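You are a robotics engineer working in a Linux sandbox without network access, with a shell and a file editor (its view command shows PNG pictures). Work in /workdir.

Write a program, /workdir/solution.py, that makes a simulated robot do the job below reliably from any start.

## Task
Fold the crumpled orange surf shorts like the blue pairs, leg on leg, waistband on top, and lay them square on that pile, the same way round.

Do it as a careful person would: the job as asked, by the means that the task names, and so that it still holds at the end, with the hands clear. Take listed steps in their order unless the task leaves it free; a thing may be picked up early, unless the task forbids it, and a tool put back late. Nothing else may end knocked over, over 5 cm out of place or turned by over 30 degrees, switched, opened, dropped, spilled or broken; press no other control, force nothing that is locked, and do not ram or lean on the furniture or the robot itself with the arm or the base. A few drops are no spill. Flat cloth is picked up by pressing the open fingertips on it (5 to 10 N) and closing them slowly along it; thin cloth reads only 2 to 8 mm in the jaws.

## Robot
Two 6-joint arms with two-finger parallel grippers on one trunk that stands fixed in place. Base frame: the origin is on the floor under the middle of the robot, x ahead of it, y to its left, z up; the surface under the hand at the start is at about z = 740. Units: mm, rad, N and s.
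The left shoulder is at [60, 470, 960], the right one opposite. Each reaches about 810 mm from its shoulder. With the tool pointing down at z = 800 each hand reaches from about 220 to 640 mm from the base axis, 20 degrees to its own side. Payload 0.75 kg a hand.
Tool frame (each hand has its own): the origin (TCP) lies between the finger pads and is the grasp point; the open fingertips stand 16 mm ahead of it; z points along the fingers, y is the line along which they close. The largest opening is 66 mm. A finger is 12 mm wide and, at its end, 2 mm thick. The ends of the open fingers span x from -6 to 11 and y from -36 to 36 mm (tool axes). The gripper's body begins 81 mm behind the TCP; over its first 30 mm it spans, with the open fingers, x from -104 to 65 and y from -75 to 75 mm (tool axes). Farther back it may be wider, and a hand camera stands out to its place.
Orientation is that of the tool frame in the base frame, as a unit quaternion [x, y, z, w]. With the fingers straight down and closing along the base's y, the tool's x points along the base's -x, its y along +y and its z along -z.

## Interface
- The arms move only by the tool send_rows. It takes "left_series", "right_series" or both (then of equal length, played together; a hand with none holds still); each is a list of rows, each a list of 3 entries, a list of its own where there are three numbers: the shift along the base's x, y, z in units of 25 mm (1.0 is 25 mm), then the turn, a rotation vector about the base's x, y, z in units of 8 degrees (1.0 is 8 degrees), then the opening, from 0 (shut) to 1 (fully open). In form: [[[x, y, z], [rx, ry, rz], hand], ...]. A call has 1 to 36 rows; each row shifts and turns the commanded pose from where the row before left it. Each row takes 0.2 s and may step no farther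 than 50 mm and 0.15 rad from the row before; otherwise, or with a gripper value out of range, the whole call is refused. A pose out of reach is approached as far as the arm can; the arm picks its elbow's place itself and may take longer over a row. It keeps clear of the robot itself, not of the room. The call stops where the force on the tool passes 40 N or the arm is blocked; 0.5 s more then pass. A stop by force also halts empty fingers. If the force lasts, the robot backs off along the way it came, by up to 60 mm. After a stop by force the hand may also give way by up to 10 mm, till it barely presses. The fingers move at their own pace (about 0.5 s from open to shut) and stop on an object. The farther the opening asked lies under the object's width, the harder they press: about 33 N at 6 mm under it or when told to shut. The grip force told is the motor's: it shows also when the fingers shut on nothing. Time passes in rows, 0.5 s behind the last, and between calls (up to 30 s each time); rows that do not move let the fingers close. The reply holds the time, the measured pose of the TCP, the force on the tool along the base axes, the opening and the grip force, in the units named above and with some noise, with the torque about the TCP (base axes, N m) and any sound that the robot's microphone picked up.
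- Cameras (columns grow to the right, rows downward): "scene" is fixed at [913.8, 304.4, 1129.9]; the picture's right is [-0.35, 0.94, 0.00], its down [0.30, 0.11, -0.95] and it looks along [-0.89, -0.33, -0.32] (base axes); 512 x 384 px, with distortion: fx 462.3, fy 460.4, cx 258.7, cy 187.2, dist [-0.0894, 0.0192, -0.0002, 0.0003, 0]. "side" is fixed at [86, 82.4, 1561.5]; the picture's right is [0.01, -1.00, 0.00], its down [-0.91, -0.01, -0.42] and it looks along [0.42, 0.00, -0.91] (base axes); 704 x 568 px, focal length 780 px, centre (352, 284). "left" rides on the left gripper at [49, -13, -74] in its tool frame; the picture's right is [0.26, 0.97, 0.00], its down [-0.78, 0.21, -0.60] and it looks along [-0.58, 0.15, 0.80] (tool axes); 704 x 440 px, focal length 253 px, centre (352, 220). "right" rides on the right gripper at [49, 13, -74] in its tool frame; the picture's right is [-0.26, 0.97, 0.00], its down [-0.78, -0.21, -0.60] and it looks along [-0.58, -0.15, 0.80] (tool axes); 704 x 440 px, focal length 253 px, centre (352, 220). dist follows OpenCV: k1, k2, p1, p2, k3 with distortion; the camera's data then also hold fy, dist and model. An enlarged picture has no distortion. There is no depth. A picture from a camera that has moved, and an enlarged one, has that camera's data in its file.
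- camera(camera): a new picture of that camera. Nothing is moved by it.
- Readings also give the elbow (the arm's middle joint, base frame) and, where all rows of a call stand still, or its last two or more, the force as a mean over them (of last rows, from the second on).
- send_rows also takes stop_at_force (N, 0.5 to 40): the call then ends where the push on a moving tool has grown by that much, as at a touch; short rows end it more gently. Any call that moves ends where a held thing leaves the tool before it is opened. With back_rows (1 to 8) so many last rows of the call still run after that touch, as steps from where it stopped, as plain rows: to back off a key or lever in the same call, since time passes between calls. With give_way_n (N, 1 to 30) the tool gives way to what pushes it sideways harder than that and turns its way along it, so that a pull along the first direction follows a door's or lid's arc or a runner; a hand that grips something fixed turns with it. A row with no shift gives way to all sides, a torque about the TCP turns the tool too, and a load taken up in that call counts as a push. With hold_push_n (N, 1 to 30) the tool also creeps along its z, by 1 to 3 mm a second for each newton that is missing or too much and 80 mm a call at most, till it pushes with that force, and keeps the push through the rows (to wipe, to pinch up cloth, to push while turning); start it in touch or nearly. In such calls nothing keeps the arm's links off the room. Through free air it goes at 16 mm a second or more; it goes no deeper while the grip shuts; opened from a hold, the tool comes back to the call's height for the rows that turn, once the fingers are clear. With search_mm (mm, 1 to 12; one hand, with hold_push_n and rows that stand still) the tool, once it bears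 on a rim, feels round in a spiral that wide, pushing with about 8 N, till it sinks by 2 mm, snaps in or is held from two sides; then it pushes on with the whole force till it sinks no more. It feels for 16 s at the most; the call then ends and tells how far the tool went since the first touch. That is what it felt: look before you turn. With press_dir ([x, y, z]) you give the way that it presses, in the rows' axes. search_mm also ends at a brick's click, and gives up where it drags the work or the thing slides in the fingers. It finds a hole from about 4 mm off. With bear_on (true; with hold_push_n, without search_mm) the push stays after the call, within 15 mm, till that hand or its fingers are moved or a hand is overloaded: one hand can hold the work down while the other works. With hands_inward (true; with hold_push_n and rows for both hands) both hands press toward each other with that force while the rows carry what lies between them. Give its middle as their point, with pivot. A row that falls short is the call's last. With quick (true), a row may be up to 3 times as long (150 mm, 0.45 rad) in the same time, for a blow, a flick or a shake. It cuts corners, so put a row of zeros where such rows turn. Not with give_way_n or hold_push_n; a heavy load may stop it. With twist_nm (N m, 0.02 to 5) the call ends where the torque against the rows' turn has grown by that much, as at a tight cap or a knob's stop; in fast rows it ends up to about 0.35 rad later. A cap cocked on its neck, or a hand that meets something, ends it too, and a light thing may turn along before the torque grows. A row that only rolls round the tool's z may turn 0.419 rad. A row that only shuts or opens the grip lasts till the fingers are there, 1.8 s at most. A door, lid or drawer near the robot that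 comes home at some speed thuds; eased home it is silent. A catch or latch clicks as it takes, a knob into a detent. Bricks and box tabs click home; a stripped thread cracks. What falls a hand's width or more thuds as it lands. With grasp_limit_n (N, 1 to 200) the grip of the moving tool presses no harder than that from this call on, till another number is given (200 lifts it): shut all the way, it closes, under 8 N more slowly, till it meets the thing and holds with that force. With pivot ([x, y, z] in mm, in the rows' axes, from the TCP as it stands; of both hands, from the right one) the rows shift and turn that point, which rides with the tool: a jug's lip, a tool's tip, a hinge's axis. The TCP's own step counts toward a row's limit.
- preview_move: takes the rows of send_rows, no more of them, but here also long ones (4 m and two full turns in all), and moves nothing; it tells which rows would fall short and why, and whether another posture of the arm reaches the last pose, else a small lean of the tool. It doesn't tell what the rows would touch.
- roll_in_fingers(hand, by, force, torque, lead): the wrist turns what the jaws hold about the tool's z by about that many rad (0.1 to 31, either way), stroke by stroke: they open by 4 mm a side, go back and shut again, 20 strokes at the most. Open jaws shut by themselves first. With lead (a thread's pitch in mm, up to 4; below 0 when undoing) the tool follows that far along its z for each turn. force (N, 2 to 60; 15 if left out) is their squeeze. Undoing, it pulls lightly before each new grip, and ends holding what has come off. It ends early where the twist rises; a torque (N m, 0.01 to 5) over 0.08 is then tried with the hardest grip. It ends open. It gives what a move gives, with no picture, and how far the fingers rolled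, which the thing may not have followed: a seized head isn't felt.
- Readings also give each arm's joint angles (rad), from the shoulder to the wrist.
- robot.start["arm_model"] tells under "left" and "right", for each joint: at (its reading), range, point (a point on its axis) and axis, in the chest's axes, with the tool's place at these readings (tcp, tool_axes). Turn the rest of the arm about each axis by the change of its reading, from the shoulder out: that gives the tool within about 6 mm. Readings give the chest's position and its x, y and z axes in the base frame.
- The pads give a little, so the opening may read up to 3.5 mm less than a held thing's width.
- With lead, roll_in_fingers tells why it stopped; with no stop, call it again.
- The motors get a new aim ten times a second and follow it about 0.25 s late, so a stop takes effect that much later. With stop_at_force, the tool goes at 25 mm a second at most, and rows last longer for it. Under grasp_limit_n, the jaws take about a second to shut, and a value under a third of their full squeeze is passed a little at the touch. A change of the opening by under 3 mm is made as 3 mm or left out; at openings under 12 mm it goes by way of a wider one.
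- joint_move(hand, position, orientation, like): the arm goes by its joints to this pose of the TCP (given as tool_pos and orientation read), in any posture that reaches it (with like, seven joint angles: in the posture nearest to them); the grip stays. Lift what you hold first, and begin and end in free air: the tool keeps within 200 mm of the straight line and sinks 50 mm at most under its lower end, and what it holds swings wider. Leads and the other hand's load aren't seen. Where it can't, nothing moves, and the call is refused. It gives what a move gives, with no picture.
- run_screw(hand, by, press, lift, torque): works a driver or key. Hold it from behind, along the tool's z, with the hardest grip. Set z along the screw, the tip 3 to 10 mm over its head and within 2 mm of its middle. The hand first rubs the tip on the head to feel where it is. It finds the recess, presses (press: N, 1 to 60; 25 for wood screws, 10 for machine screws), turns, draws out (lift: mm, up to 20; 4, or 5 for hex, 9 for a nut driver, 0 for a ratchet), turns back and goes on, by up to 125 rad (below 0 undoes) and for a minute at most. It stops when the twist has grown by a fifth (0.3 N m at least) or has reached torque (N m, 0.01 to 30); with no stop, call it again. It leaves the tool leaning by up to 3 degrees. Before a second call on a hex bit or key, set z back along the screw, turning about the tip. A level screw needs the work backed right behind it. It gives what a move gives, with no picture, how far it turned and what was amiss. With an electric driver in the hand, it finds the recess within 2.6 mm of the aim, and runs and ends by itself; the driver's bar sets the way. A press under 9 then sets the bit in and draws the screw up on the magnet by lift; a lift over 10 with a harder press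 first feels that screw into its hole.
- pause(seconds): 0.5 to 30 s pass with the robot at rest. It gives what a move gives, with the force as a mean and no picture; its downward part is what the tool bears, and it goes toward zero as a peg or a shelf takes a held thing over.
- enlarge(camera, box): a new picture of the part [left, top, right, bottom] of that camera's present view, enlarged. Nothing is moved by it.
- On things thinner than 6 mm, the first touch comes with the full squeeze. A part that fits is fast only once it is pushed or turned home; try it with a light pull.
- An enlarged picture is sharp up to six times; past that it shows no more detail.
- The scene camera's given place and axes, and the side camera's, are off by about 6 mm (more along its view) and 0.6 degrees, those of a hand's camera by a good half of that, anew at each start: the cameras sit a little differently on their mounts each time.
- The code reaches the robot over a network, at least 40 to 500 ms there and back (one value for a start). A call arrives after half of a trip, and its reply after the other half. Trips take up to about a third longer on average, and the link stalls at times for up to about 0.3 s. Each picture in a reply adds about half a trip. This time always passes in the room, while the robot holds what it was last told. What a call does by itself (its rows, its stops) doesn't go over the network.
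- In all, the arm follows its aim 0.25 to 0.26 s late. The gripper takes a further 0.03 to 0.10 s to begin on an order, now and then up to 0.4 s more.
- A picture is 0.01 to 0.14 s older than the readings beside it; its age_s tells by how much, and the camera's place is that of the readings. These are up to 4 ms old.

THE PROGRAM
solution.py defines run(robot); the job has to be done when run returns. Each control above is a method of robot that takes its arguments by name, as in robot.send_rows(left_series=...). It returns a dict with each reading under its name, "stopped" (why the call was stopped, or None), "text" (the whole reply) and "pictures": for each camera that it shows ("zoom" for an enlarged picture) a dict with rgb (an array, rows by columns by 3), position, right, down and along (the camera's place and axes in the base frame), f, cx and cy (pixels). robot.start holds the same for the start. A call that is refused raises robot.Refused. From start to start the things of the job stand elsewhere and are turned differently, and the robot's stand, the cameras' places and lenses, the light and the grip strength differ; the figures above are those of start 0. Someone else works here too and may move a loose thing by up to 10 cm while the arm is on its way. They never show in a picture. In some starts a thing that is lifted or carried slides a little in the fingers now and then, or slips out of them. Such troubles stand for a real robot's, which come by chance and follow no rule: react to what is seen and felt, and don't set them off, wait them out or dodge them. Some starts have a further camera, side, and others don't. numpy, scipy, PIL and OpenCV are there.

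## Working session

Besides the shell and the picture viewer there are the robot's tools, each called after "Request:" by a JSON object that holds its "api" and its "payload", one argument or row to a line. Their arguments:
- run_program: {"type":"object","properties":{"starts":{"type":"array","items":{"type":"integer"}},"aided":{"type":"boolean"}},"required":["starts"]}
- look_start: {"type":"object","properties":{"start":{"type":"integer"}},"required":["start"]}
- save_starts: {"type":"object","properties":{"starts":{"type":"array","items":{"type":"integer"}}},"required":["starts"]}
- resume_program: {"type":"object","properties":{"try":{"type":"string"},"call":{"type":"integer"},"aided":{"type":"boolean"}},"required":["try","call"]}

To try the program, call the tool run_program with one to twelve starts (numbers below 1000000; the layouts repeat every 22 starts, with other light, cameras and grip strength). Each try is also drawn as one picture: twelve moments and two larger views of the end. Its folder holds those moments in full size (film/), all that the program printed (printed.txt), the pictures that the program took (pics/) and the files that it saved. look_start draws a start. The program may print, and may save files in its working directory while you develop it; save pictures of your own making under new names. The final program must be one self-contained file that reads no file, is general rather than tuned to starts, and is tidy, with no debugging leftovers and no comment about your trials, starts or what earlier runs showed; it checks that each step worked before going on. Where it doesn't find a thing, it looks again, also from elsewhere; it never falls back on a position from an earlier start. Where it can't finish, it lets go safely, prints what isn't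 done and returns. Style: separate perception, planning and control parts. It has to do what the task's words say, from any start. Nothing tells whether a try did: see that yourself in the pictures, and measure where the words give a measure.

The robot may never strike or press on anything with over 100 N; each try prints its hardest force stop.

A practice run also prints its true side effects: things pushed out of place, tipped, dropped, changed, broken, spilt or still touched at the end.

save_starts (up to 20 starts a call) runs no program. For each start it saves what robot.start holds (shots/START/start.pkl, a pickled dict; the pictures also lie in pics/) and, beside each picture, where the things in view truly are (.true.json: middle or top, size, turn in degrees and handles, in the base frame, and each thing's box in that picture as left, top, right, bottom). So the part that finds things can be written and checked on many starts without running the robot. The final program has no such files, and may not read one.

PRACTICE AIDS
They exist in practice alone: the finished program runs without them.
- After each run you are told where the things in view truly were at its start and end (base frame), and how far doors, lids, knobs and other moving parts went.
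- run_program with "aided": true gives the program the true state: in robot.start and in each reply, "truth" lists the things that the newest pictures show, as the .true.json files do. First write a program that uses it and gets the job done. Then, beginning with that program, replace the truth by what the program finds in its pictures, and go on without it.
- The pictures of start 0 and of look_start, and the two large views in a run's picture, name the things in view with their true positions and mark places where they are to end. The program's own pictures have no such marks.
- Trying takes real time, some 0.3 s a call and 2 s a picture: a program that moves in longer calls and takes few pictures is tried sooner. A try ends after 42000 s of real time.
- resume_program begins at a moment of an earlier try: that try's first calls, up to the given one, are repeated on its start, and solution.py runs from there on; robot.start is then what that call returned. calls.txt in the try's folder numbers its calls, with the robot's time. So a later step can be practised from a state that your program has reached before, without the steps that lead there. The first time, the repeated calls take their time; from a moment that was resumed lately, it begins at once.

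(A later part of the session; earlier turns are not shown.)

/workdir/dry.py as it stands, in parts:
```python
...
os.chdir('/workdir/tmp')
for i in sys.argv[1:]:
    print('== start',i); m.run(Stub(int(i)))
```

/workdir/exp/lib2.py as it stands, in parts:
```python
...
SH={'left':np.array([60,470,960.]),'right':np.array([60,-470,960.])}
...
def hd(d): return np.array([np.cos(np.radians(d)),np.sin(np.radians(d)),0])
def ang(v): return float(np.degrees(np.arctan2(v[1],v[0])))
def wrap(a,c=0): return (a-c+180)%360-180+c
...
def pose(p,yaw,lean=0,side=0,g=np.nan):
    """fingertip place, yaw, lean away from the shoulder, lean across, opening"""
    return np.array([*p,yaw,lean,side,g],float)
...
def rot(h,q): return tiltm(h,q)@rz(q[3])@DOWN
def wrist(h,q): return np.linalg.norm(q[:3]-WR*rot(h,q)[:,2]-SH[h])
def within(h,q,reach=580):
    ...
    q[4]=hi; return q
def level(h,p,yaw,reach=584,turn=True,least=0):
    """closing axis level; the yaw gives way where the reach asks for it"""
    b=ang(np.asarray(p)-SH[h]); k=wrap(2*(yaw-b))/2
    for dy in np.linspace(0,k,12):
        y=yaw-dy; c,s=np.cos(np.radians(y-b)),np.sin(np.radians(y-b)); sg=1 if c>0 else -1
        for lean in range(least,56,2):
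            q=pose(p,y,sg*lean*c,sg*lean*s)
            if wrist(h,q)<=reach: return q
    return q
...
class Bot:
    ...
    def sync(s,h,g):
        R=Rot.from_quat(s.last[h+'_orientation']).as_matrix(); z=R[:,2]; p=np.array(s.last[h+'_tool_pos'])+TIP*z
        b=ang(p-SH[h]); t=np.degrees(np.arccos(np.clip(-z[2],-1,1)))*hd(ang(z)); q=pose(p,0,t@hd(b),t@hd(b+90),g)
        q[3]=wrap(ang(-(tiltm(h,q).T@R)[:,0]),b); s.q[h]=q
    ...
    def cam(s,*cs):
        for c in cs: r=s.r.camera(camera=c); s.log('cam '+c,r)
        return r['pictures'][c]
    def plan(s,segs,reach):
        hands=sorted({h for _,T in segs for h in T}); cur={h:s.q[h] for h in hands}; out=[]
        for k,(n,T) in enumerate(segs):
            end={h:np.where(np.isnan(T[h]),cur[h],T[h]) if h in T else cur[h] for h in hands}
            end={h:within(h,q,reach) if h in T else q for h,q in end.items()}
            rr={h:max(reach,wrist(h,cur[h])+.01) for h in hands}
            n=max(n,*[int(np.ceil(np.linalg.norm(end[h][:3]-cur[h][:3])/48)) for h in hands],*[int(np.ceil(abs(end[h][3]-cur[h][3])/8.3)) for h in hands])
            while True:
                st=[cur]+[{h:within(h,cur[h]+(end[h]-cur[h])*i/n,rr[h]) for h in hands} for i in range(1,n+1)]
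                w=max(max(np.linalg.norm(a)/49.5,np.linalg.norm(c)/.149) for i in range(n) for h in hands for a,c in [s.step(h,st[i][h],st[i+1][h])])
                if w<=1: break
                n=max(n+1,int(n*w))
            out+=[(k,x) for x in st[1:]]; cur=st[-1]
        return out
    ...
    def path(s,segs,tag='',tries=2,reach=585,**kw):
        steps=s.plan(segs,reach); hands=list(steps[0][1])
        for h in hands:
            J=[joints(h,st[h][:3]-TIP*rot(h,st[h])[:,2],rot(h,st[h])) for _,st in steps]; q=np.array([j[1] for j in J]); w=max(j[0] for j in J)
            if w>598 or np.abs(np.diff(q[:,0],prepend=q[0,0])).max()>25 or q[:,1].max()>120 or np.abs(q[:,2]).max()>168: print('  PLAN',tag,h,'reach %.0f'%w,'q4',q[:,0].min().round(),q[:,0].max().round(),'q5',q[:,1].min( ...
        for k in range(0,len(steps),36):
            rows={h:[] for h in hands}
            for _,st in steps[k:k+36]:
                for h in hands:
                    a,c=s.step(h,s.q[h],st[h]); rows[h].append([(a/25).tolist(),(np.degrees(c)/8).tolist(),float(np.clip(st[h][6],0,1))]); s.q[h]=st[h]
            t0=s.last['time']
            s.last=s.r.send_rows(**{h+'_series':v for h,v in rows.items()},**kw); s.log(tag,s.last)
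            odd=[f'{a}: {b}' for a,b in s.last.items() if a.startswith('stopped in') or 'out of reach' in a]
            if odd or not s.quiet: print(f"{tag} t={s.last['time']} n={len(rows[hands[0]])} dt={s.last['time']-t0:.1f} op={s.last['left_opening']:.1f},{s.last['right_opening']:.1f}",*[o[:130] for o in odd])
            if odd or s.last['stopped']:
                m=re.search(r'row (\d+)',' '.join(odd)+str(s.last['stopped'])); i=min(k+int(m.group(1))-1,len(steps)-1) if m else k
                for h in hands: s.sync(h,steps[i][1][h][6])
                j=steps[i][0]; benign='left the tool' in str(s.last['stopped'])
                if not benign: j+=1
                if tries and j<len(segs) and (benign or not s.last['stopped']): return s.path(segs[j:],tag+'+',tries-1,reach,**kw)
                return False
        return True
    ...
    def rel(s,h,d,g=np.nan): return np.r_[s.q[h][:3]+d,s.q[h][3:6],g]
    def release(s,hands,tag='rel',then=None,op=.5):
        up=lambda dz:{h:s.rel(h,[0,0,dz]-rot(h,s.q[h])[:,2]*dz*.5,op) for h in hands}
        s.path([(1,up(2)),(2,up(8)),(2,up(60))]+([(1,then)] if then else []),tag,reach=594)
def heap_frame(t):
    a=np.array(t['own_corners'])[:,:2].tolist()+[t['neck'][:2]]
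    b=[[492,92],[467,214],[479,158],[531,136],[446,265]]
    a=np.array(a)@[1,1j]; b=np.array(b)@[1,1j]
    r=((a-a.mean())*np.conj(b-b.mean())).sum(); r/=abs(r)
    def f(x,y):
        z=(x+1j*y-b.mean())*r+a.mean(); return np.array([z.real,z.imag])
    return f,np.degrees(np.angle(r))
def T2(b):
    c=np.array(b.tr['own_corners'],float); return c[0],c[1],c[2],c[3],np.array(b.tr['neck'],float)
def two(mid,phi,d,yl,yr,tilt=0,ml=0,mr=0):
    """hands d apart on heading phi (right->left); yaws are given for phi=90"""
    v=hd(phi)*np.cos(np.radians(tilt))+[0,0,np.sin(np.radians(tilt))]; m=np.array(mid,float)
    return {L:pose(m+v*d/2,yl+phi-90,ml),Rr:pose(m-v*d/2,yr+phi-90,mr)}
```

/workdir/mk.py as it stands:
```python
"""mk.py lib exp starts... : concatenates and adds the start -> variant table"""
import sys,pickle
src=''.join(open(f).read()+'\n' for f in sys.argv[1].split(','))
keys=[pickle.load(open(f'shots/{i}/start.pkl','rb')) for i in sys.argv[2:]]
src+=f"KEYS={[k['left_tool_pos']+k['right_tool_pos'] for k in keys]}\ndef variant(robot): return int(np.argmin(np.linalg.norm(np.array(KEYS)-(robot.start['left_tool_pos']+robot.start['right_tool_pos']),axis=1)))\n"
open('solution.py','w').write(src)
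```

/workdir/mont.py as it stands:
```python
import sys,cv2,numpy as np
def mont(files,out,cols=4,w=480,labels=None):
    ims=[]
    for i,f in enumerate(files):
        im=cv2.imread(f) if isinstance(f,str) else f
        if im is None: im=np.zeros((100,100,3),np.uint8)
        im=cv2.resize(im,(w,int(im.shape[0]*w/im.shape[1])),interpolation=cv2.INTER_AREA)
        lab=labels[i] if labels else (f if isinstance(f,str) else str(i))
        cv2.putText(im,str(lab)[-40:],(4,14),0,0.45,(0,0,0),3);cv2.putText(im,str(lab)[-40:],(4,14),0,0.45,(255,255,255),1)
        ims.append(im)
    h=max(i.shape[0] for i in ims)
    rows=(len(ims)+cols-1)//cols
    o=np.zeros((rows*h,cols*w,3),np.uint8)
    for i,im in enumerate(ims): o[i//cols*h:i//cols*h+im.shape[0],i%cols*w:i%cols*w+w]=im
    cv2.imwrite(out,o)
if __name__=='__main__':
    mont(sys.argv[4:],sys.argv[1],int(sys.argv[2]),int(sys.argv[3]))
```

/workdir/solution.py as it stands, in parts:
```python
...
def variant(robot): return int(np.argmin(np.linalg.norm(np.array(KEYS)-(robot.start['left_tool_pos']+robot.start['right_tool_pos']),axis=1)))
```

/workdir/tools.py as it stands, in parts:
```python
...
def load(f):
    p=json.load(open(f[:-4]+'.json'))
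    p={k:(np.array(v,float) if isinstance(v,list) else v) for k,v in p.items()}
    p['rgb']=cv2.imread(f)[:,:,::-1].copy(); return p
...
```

View /workdir/tmp/m1.png

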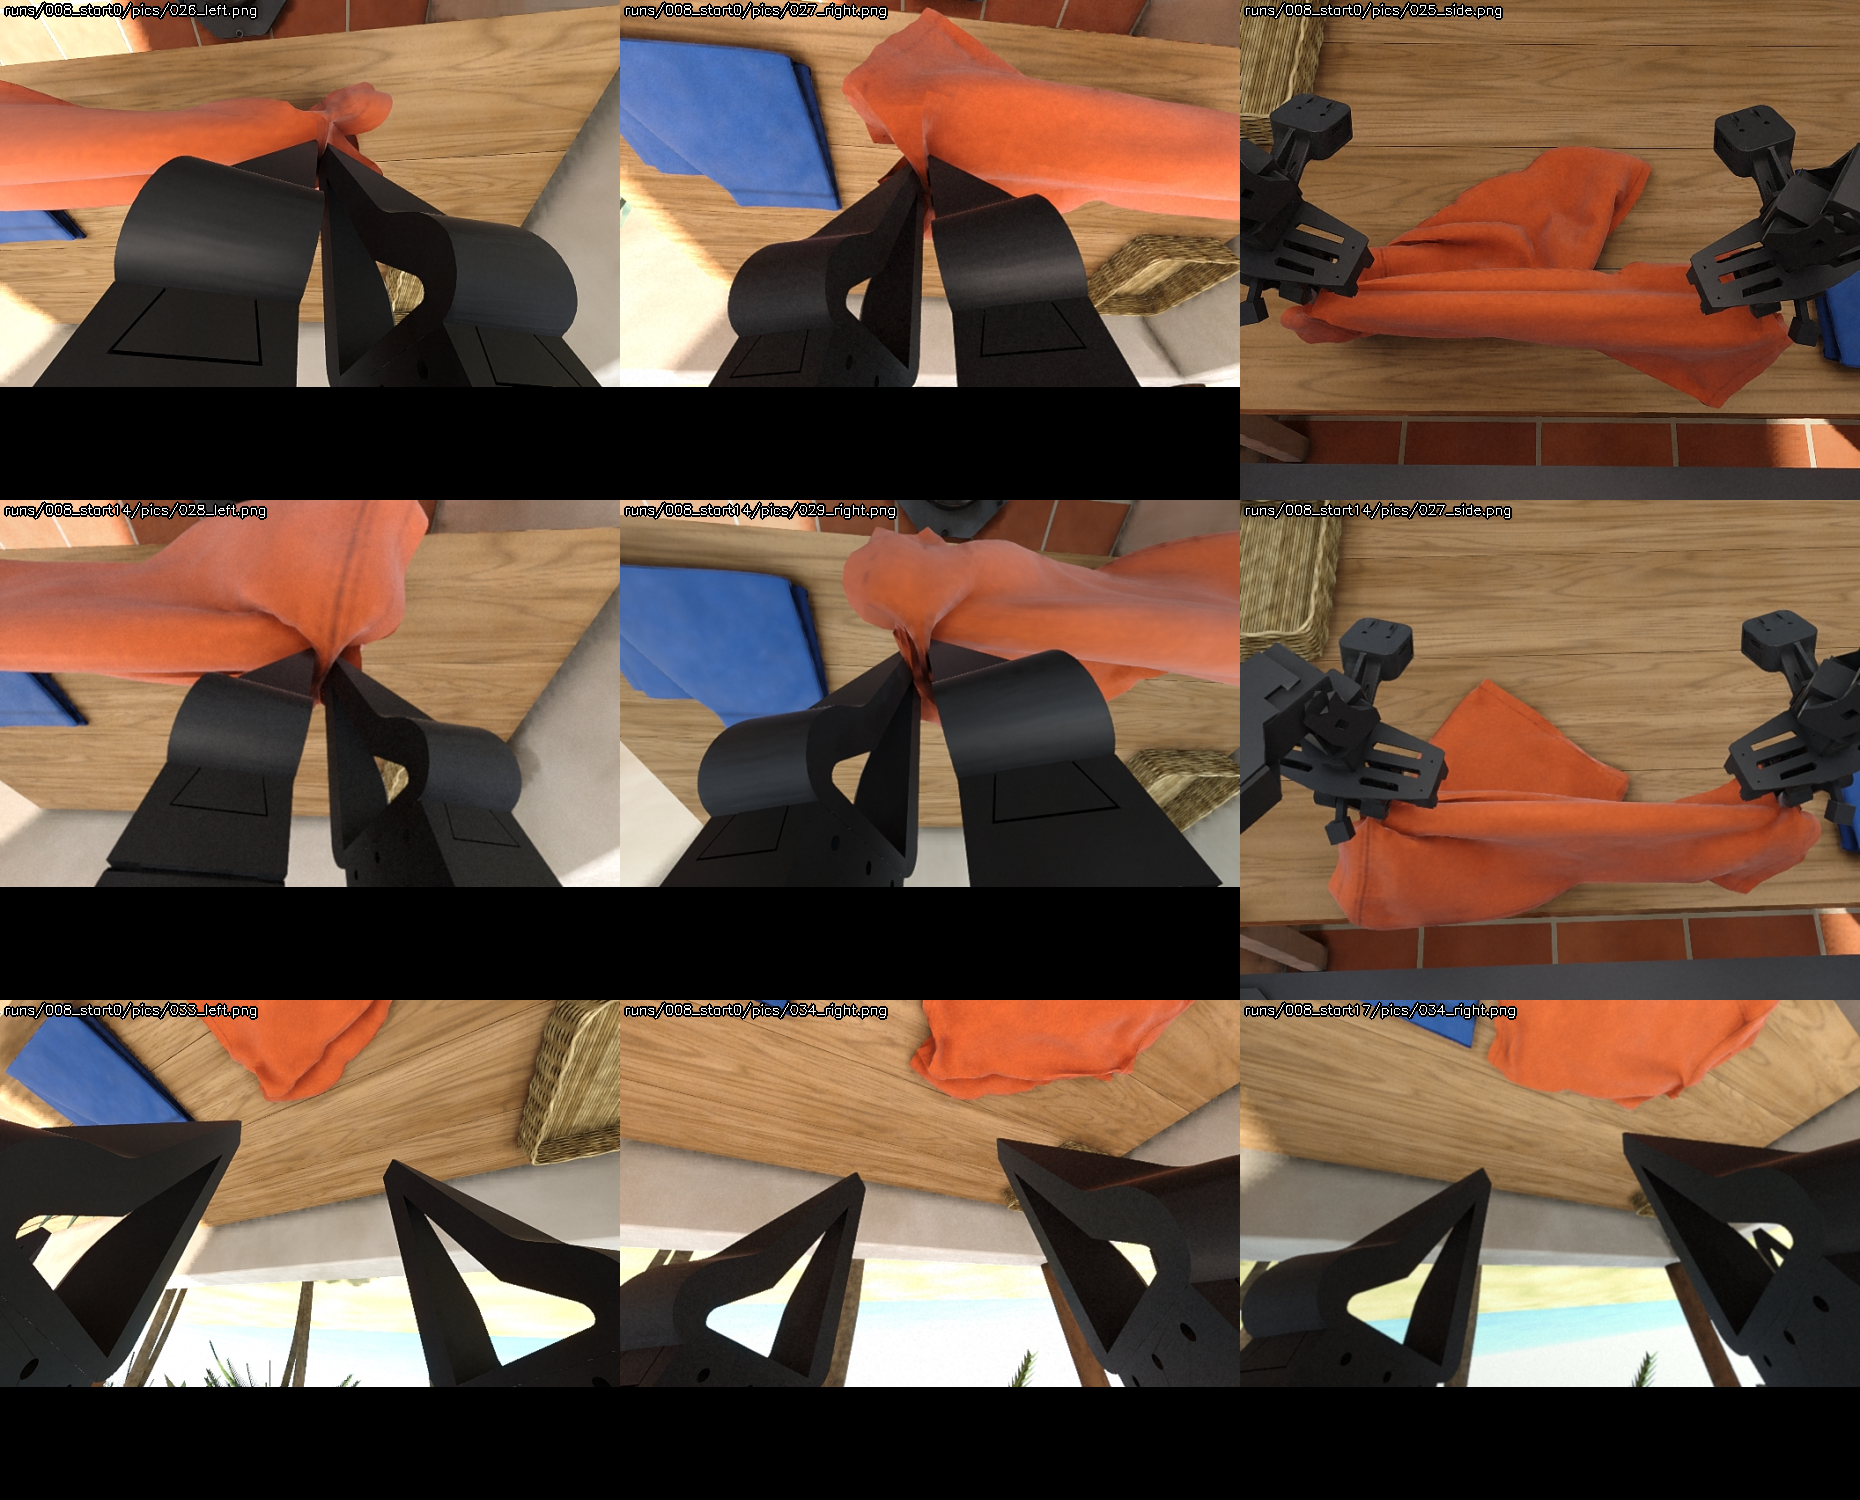

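```bash
cd /workdir && python - <<'E'
s=open('exp/lib2.py').read()
a=s.index('def wrist(h,q)'); b=s.index('def level(')
s=s[:a]+'''def stretch(h,p,lean,side):
    """how far the arm is stretched (605 is its end), shoulder stop included"""
    d=p-SH[h]; t=np.radians(np.hypot(lean,side)); k=np.radians(1)*np.sinc(t/np.pi)*WR
    r=np.hypot(np.hypot(d[0],d[1])-k*lean,k*side); z=d[2]+WR*np.cos(t)
    return np.maximum(np.hypot(r,z),np.where(z<60,np.hypot(r-302.3,z-46.8)+296,0))
def wrist(h,q): return stretch(h,q[:3],q[4],q[5])
def within(h,q,reach=580):
    if wrist(h,q)<=reach: return q
    q=q.copy(); l=np.arange(q[4],125,.25); w=stretch(h,q[:3],l,q[5])
    q[4]=l[np.argmax(w<=max(reach,w.min()+2))]; return q
'''+s[b:]
s=s.replace("for lean in range(least,56,2):","for lean in range(least,53,2):")
s=s.replace("w=max(j[0] for j in J)","w=max(wrist(h,st[h]) for _,st in steps)")
s=s.replace("def plan(s,segs,reach):\n        hands=sorted({h for _,T in segs for h in T});","def plan(s,segs,reach,m=1):\n        hands=sorted({h for _,T in segs for h in T}) or [L];")
s=s.replace("cur[h][:3])/48))","cur[h][:3])/48/m))").replace("cur[h][3])/8.3))","cur[h][3])/8.3/m))").replace("if w<=1: break\n                n=max(n+1,int(n*w))","if w<=m: break\n                n=max(n+1,int(n*w/m))")
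s=s.replace("steps=s.plan(segs,reach);","steps=s.plan(segs,reach,2 if kw.get('quick') else 1);")
s=s.replace("np.abs(np.diff(q[:,0],prepend=q[0,0])).max()>25","np.abs(np.diff(q[:,0],prepend=q[0,0])).max()>(45 if kw.get('quick') else 25)")
s=s.replace("print(f\"{tag} t={s.last['time']} n={len(rows[hands[0]])} dt={s.last['time']-t0:.1f} op={s.last['left_opening']:.1f},{s.last['right_opening']:.1f}\",*[o[:130] for o in odd])","print(f\"!{tag} t={s.last['time']}\",*[o[:5]+o[o.find('('):][:60] for o in odd],end='; ')")
open('exp/lib2.py','w').write(s)
E
cat > exp/e5.py <<'E'
def aimed(h,p,t,yaw):
    d=np.array(t,float)-p; b=ang(np.array(p)-SH[h]); v=np.degrees(np.arctan2(np.hypot(*d[:2]),-d[2]))*hd(ang(d)); return pose(p,yaw,v@hd(b),v@hd(b+90),1)
LOOK={L:aimed(L,[320,400,1200],[340,170,740],-8),Rr:aimed(Rr,[360,-230,1200],[520,0,740],8)}
def proj(p,X):
    d=X-np.array(p['position']); z=d@np.array(p['along']); return np.stack([p['cx']+p['f']*(d@np.array(p['right']))/z,p['cy']+p['f']*(d@np.array(p['down']))/z],-1)
GX,GY=np.meshgrid(np.arange(200,900,2.),np.arange(-400,600,2.),indexing='ij')
def outline(pic):
    uv=proj(pic,np.stack([GX,GY,GX*0+750],-1)).astype(np.float32)
    im=cv2.GaussianBlur(cv2.remap(np.asarray(pic['rgb']),uv[...,0]-.5,uv[...,1]-.5,cv2.INTER_LINEAR),(3,3),0).astype(float)
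    m=(im[...,1]<.56*im[...,0])&(im[...,0]>50)&(GX>258)
    m=cv2.morphologyEx(m.astype(np.uint8),cv2.MORPH_OPEN,np.ones((3,3),np.uint8))
    c=max(cv2.findContours(m,cv2.RETR_EXTERNAL,cv2.CHAIN_APPROX_NONE)[0],key=cv2.contourArea)[:,0].astype(float)
    c=np.stack([200+2*c[:,1],-400+2*c[:,0]],1)
    if (c[:,0]*np.roll(c[:,1],-1)-c[:,1]*np.roll(c[:,0],-1)).sum()<0: c=c[::-1]
    s=np.r_[0,np.cumsum(np.linalg.norm(np.diff(c,axis=0),axis=1))]; t=np.arange(0,s[-1],2.)
    return np.stack([np.interp(t,s,c[:,0]),np.interp(t,s,c[:,1])],1)
def corner(c,near,out,rad=65):
    """silhouette corner near a point that points roughly along out; gives place and outward bisector"""
    a=np.roll(c,18,0)-c; b=np.roll(c,-18,0)-c; ab=np.arctan2(b[:,0]*a[:,1]-b[:,1]*a[:,0],(a*b).sum(1))%(2*np.pi)
    bis=np.degrees(np.arctan2(b[:,1],b[:,0])+ab/2)+180; d=np.linalg.norm(c-near[:2],axis=1)
    sc=np.degrees(np.pi-ab)-.5*d-.25*np.abs(wrap(bis-out)); sc[d>rad]=-999; i=np.argmax(sc)
    if sc[i]<5: print('nocorner',near,end='; '); return P(near,0)+hd(out)*14,out
    return P(c[i],0),wrap(bis[i],out)
def look(b,hands,op=.6):
    b.release(hands,op=op); b.path([(1,LOOK),(1,{})],'look',quick=True); b.cam(L,Rr); b.out=outline(b.cam('side'))
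def grab(b,T,op,z=730,hold=0):
    Q={h:level(h,P(t[0],z),t[1],reach=590) for h,t in T.items()}
    if np.linalg.norm(b.q[Rr][:3]-Q[Rr][:3])>150:
        b.path([(1,{h:np.r_[q[:2],900,q[3:6],1] for h,q in Q.items()}),(1,{})],'go',quick=True,reach=596)
    at=lambda dz,g=op:{h:np.r_[q[:2],q[2]+dz,q[3:6],g] for h,q in Q.items()}
    b.path([(2,at(55))],'hover',reach=596); b.cam(*T)
    shut=[(1,at(2*(i%2==0),op*(1-(i+1)/4))) for i in range(4)]+[(1,at(2,0))]
    if hold:
        b.path([(2,at(14)),(1,at(8))],'down',reach=599); b.path([(1,at(8,op))]*2+[(1,at(8+(i%2)*1.5,op*(1-(i+1)/5))) for i in range(5)],'shut',reach=599,hold_push_n=hold)
        for h in T: b.sync(h,0)
    else: b.path([(2,at(12)),(2,at(0))]+shut+[(1,at(6,0))],'shut',reach=599)
    print('grab',b.last['time'],[b.last[h+'_opening'] for h in T],end='; ')
def up(b,dz=110): return (4,{h:b.rel(h,[0,0,dz]) for h in SH})
def r1(b,f,a):
    grab(b,{L:(f(440,248),a-12),Rr:(f(312,88),a+45)},1,732); t=lambda x,z,y=100:two([x,y,z],90,390,-10,85)
    b.path([up(b),(1,t(580,1160)),(3,t(680,1090)),(3,t(630,990)),(7,t(390,815)),(4,t(320,756))],'lay'); look(b,[L,Rr])
def edge_pt(c,bis,sign,depth,op,along=20):
    """jaws' middle and the held point for a pinch across the seam next to a corner; sign +1 where the seam runs clockwise of the bisector"""
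    n=hd(bis-45*sign); e=hd(bis+45*sign); held=c-n*depth-e*along
    return held+n*op*33,held,ang(n)
def take(b,W,O,side,depth,op,hold=0,along=20):
    """side +1: the seam faces away from the robot"""
    w,hw,nw=edge_pt(*W,side,depth,op,along); o,ho,no=edge_pt(*O,-side,depth,op,along)
    grab(b,{L:(w,wrap(nw-90*side,-90)),Rr:(o,wrap(no+90*side,90))},op,hold=hold); return hw,ho
def seam(b,tilt,diag,depth,op):
    O0,O1,W2,W3,N=T2(b); W=corner(b.out,W3,45); O=corner(b.out,O0,-45)
    hw,ho=take(b,W,O,1,depth,op); d=min(np.linalg.norm(hw-ho),445); print('d',round(d),end='; ')
    t=lambda x,z,s,k=0,p=90:two([x,110-diag*s,z],p,d,-90,90,tilt=k)
    b.path([up(b),(1,t(450,1270,.8,tilt)),(4,t(590,1260,1,tilt))],'up'); b.cam('scene')
    b.path([(3,t(560,1170,.8,tilt*.7)),(4,t(470,1075,.4,tilt*.2)),(4,t(380,990,0))],'drag'); b.cam('side',L,Rr)
    b.path([(4,t(290,880,0)),(4,t(295,758,0))],'drop'); look(b,[L,Rr]); return d
def four(b):
    O0,O1,W2,W3,N=T2(b)
    return corner(b.out,W3,135),corner(b.out,O0,-135),corner(b.out,W2,45),corner(b.out,O1,-20,75)
def over(b,Wa,Oa,Wb,Ob,depth,op):
    hw,ho=take(b,Wa,Oa,-1,depth,op); _,tw,nw=edge_pt(*Wb,1,depth,op); _,to,no=edge_pt(*Ob,-1,depth,op)
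    def at(s,z): return {L:pose(P(hw+(tw-hw)*s,z-20),-90+nw*min(s,1)),Rr:pose(P(ho+(to-ho)*s,z),90+no*min(s,1)*.5)}
    b.path([(3,at(0,860)),(3,at(.3,960)),(4,at(.7,910)),(3,at(1,810)),(3,{L:pose(P(tw,752),-90+nw),Rr:pose(P(to,752),90+no*.5)})],'over',reach=596)
A=55; E,V=hd(A),hd(A-90); N0=np.array([320,205,0])+E*255
def pairs(b,depth,op,hold,comb,pd):
    Wa,Oa,Wb,Ob=four(b); print('four',*[c[0][:2] for c in (Wa,Oa,Wb,Ob)],end='; ')
    over(b,Wa,Oa,Wb,Ob,depth,op); b.release([L,Rr],op=.6); b.cam('side')
    take(b,Wb,Ob,1,pd,1,hold,26); d=440
    w=N0-E*26+V*(172-pd); o=N0-E*444+V*(297-pd); m=(w+o)/2; phi=ang(w-o)
    t=lambda s,z:two(P(m-hd(phi-90)*s,z),phi,d,-90,90)
    b.path([up(b),(5,t(150,1060)),(4,t(comb,1070)),(2,{})],'up'); b.cam('scene','side')
    b.path([(3,t(comb-30,980)),(6,t(70,805)),(3,t(15,775)),(2,t(0,754))],'lay'); look(b,[L,Rr])
def ladder(b,depth,op):
    Wa,Oa,Wb,Ob=four(b); print('four',*[c[0][:2] for c in (Wa,Oa,Wb,Ob)],end='; ')
    take(b,Wb,Ob,1,depth,op); n=np.array([440,370,0]); e,v=hd(68),hd(-22)
    w=n-e*20+v*(172-depth); o=n-e*450+v*(297-depth); phi=ang(w-o); t=lambda s,z:two(P((w+o)/2-hd(phi-90)*s,z),phi,np.linalg.norm(w-o),-90,90)
    b.path([up(b,90),(5,t(130,930)),(4,t(30,800)),(3,t(0,754))],'flat'); look(b,[L,Rr])
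    Wa,Oa,Wb,Ob=four(b); over(b,Wa,Oa,Wb,Ob,depth,op); look(b,[L,Rr])
def frame(b):
    O0,O1,W2,W3,N=T2(b); a=wrap(ang((O0+O1)/2-N)+180-33,60); e,v=hd(a),hd(a-90); c=P(b.out.T,0) if 0 else np.c_[b.out,b.out[:,0]*0]
    top=np.percentile(c@e,93); k=top-262; s=c[np.abs(c@e-k)<6]@v
    return e*k+v*s.min(),e*k+v*s.max(),a
def place(b,mode,hold=0,depth=30):
    C,H,a=frame(b); e,v=hd(a),hd(a-90); print('fold',C,H,round(a),end='; ')
    grab(b,{L:(C+v*(depth-26),a),Rr:(H-v*(depth-26),a)},.8,hold=hold); d=min(np.linalg.norm(C-H),275)-2*depth+8; yr=b.q[Rr][3]-a
    c=np.array(b.blue['centre'])+[-139+8,158-depth+5,0]
    if mode=='table': c=np.array([330,c[1]+370,0])
    rad=min(np.linalg.norm((c-SH[L])[:2]),768); a0=ang(c-SH[L]); need=max(0,a0+90-6-max(0,750-rad)*.25) if mode!='table' else 0
    def at(s,z,psi):
        p=SH[L]+hd(a0)*rad+hd(need+np.degrees(s/768/2)*(need>0))*s
        return two(P(p-hd(psi+90)*d/2,z),psi+90,d,0,yr,ml=30)
    h0=need+10*(need>0); H_={'const':(h0,h0,h0,h0),'turn':(h0+5,h0,h0*.5,h0*.2),'shear':(0,0,0,0),'table':(0,0,0,0)}[mode]; m=(C+H)/2; z0=-40*(mode=='table')
    b.path([(5,two(P(m+e*20,890),a+90,d,0,yr)),(4,two(P(m+e*30,1070),a+90,d,0,yr)),(1,at(300,1085+z0,H_[0])),(3,{})],'carry',reach=596); b.cam('scene','side')
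    b.path([(3,at(265,1010+z0,H_[1])),(5,at(140,900+z0,H_[2])),(5,at(30,822+z0,H_[3])),(2,at(0,803+z0,H_[3])),(3,at(0,803+z0,0))],'lay',reach=598)
    if mode=='table':
        look(b,[L,Rr]); c=np.c_[b.out,b.out[:,0]*0]; x=np.percentile(c[:,0],5)+120; y=c[np.abs(c[:,0]-x)<6][:,1].min(); ymax=np.percentile(c[:,1],92)
        grab(b,{Rr:([x,y+22,0],0)},1); q=np.array(b.blue['centre'])+[-139+120,158-(ymax-y-55),0]
        b.path([(3,{Rr:pose([x,y+30,815],0)}),(3,{Rr:pose([q[0],y-50,835],0)}),(12,{Rr:pose(P(q,820)+[0,50,0],0)}),(4,{Rr:pose(P(q,785),0)})],'slide')
    b.release([Rr] if mode=='table' else [L,Rr],op=.6)
    b.path([(1,{L:LOOK[L],Rr:aimed(Rr,[330,-330,1230],np.array(b.blue['centre'])-[70,0,0],0)}),(1,{})],'look',quick=True); b.cam('side','scene',Rr)
    print('END',b.last['time'])
def run(robot):
    b=Bot(robot); f,a=heap_frame(b.tr); k=variant(robot); print('variant',k,end='; ')
    b.path([(1,LOOK),(1,{})],'look',quick=True); b.cam(L,Rr)
    if b.blue is None: b.cam('scene')
    b.blue=b.blue or {'centre':[436,-410,764]}
    depth,op=[(26,.7),(40,.9)][k%2]
    r1(b,f,a); seam(b,[0,8,-6][k%3],[230,120][k//2%2],depth,op)
    if k<9: pairs(b,depth,op,[0,0,0,10][k%4],[300,360][k//3%2],[45,36][k//4%2])
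    else: ladder(b,depth,op)
    place(b,['turn','const','table','shear'][k%4],[0,0,10][k%3])
E
python mk.py exp/lib2.py,exp/e5.py 0 17 14 3 7 12 21 15 13 16 19 11
cat > dry2.py <<'E'
src=open('dry.py').read()
src=src.replace("for i in sys.argv[1:]:","""
import glob
from tools import load
_T2=m.T2; n=[0]
pics=sorted(glob.glob('/workdir/runs/008_start0/pics/*side.png'))
_out=m.outline
def poly(P):
    P=np.array(P+P[:1],float); s=np.r_[0,np.cumsum(np.linalg.norm(np.diff(P,axis=0),axis=1))]; t=np.arange(0,s[-1],2.)
    return np.stack([np.interp(t,s,P[:,0]),np.interp(t,s,P[:,1])],1)
def wrapf(name,state):
    f=getattr(m,name)
    def g(b,*a):
        b.out,T=state; m.T2=lambda b:[np.array(list(p)+[741.]) for p in T]; return f(b,*a)
    setattr(m,name,g)
print(m.corner(_out(load(pics[1])),np.array([460,335.]),45),m.corner(_out(load(pics[1])),np.array([525,-118.]),-45))
wrapf('seam',(poly([[300,330],[300,-120],[530,-120],[550,100],[475,340]]),[[520,-110],[560,100],[400,300],[462,330],[305,330]]))
wrapf('four',(poly([[270,340],[270,-130],[400,0],[480,-180],[640,-70],[560,340]]),[[280,-120],[620,-60],[550,330],[280,330],[400,330]]))
q=lambda u,v:(m.N0-m.E*u+m.V*v)[:2].tolist()
wrapf('frame',(poly([q(0,0),q(255,0),q(470,87),q(470,297),q(265,262),q(0,172)]),[q(460,290),q(460,290),q(10,160),q(10,160),q(10,10)]))
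m.outline=lambda p:poly([[330,-130],[600,-60],[600,120],[330,120]])
for i in sys.argv[1:]:""")
exec(src)
E
python dry2.py 0 17 14 3 7 12 21 15 13 16 19 11 2>&1 | grep -oE "^\(array.*|==.*|PLAN.*|LOW.*|END [0-9.]+|.*Error.*|.*line [0-9]+.*"
```

```text
(array([475.7, 344. ,   0. ]), np.float64(66.33505818252729)) (array([ 537.4, -124. ,    0. ]), np.float64(-59.43344339317696))
== start 0
PLAN look right reach 572 q4 -14.0 -1.0 q5 68.0 129.0 q6 -27.0 -6.0
END 95.99999999999999
== start 17
PLAN look right reach 563 q4 0.0 0.0 q5 68.0 122.0 q6 -27.0 -20.0
END 96.39999999999999
== start 14
PLAN look right reach 572 q4 -14.0 -3.0 q5 74.0 129.0 q6 -26.0 -15.0
END 110.6
== start 3
PLAN look right reach 568 q4 -7.0 -1.0 q5 67.0 126.0 q6 -27.0 -11.0
END 96.49999999999999
== start 7
PLAN look right reach 572 q4 -14.0 -1.0 q5 68.0 129.0 q6 -27.0 -6.0
END 96.6
== start 12
PLAN look right reach 572 q4 -14.0 -1.0 q5 68.0 129.0 q6 -27.0 -6.0
END 97.1
== start 21
PLAN look right reach 568 q4 -7.0 -1.0 q5 74.0 126.0 q6 -27.0 -20.0
END 109.99999999999999
== start 15
PLAN look right reach 572 q4 -14.0 -1.0 q5 68.0 129.0 q6 -27.0 -6.0
END 96.69999999999999
== start 13
END 96.49999999999999
== start 16
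PLAN look right reach 572 q4 -14.0 -1.0 q5 68.0 129.0 q6 -27.0 -6.0
END 95.3
== start 19
PLAN look right reach 563 q4 0.0 0.0 q5 74.0 122.0 q6 -27.0 -24.0
END 109.69999999999999
== start 11
PLAN look right reach 572 q4 -14.0 -1.0 q5 68.0 129.0 q6 -27.0 -6.0
END 95.6
```

```bash
cd /workdir && sed -i "s/aimed(Rr,\[330,-330,1230\],np.array(b.blue\['centre'\])-\[70,0,0\],0)/aimed(Rr,[290,b.blue['centre'][1],1170],np.array(b.blue['centre'])-[70,0,0],0)/" exp/e5.py && python mk.py exp/lib2.py,exp/e5.py 0 17 14 3 7 12 21 15 13 16 19 11 && python dry2.py 0 17 14 13 2>&1 | grep -oE "==.*|PLAN.*|LOW.*|END [0-9.]+|.*Error.*|.*line [0-9]+.*"
```

```text
== start 0
END 95.99999999999999
== start 17
END 96.39999999999999
== start 14
END 110.6
== start 13
END 96.49999999999999
```

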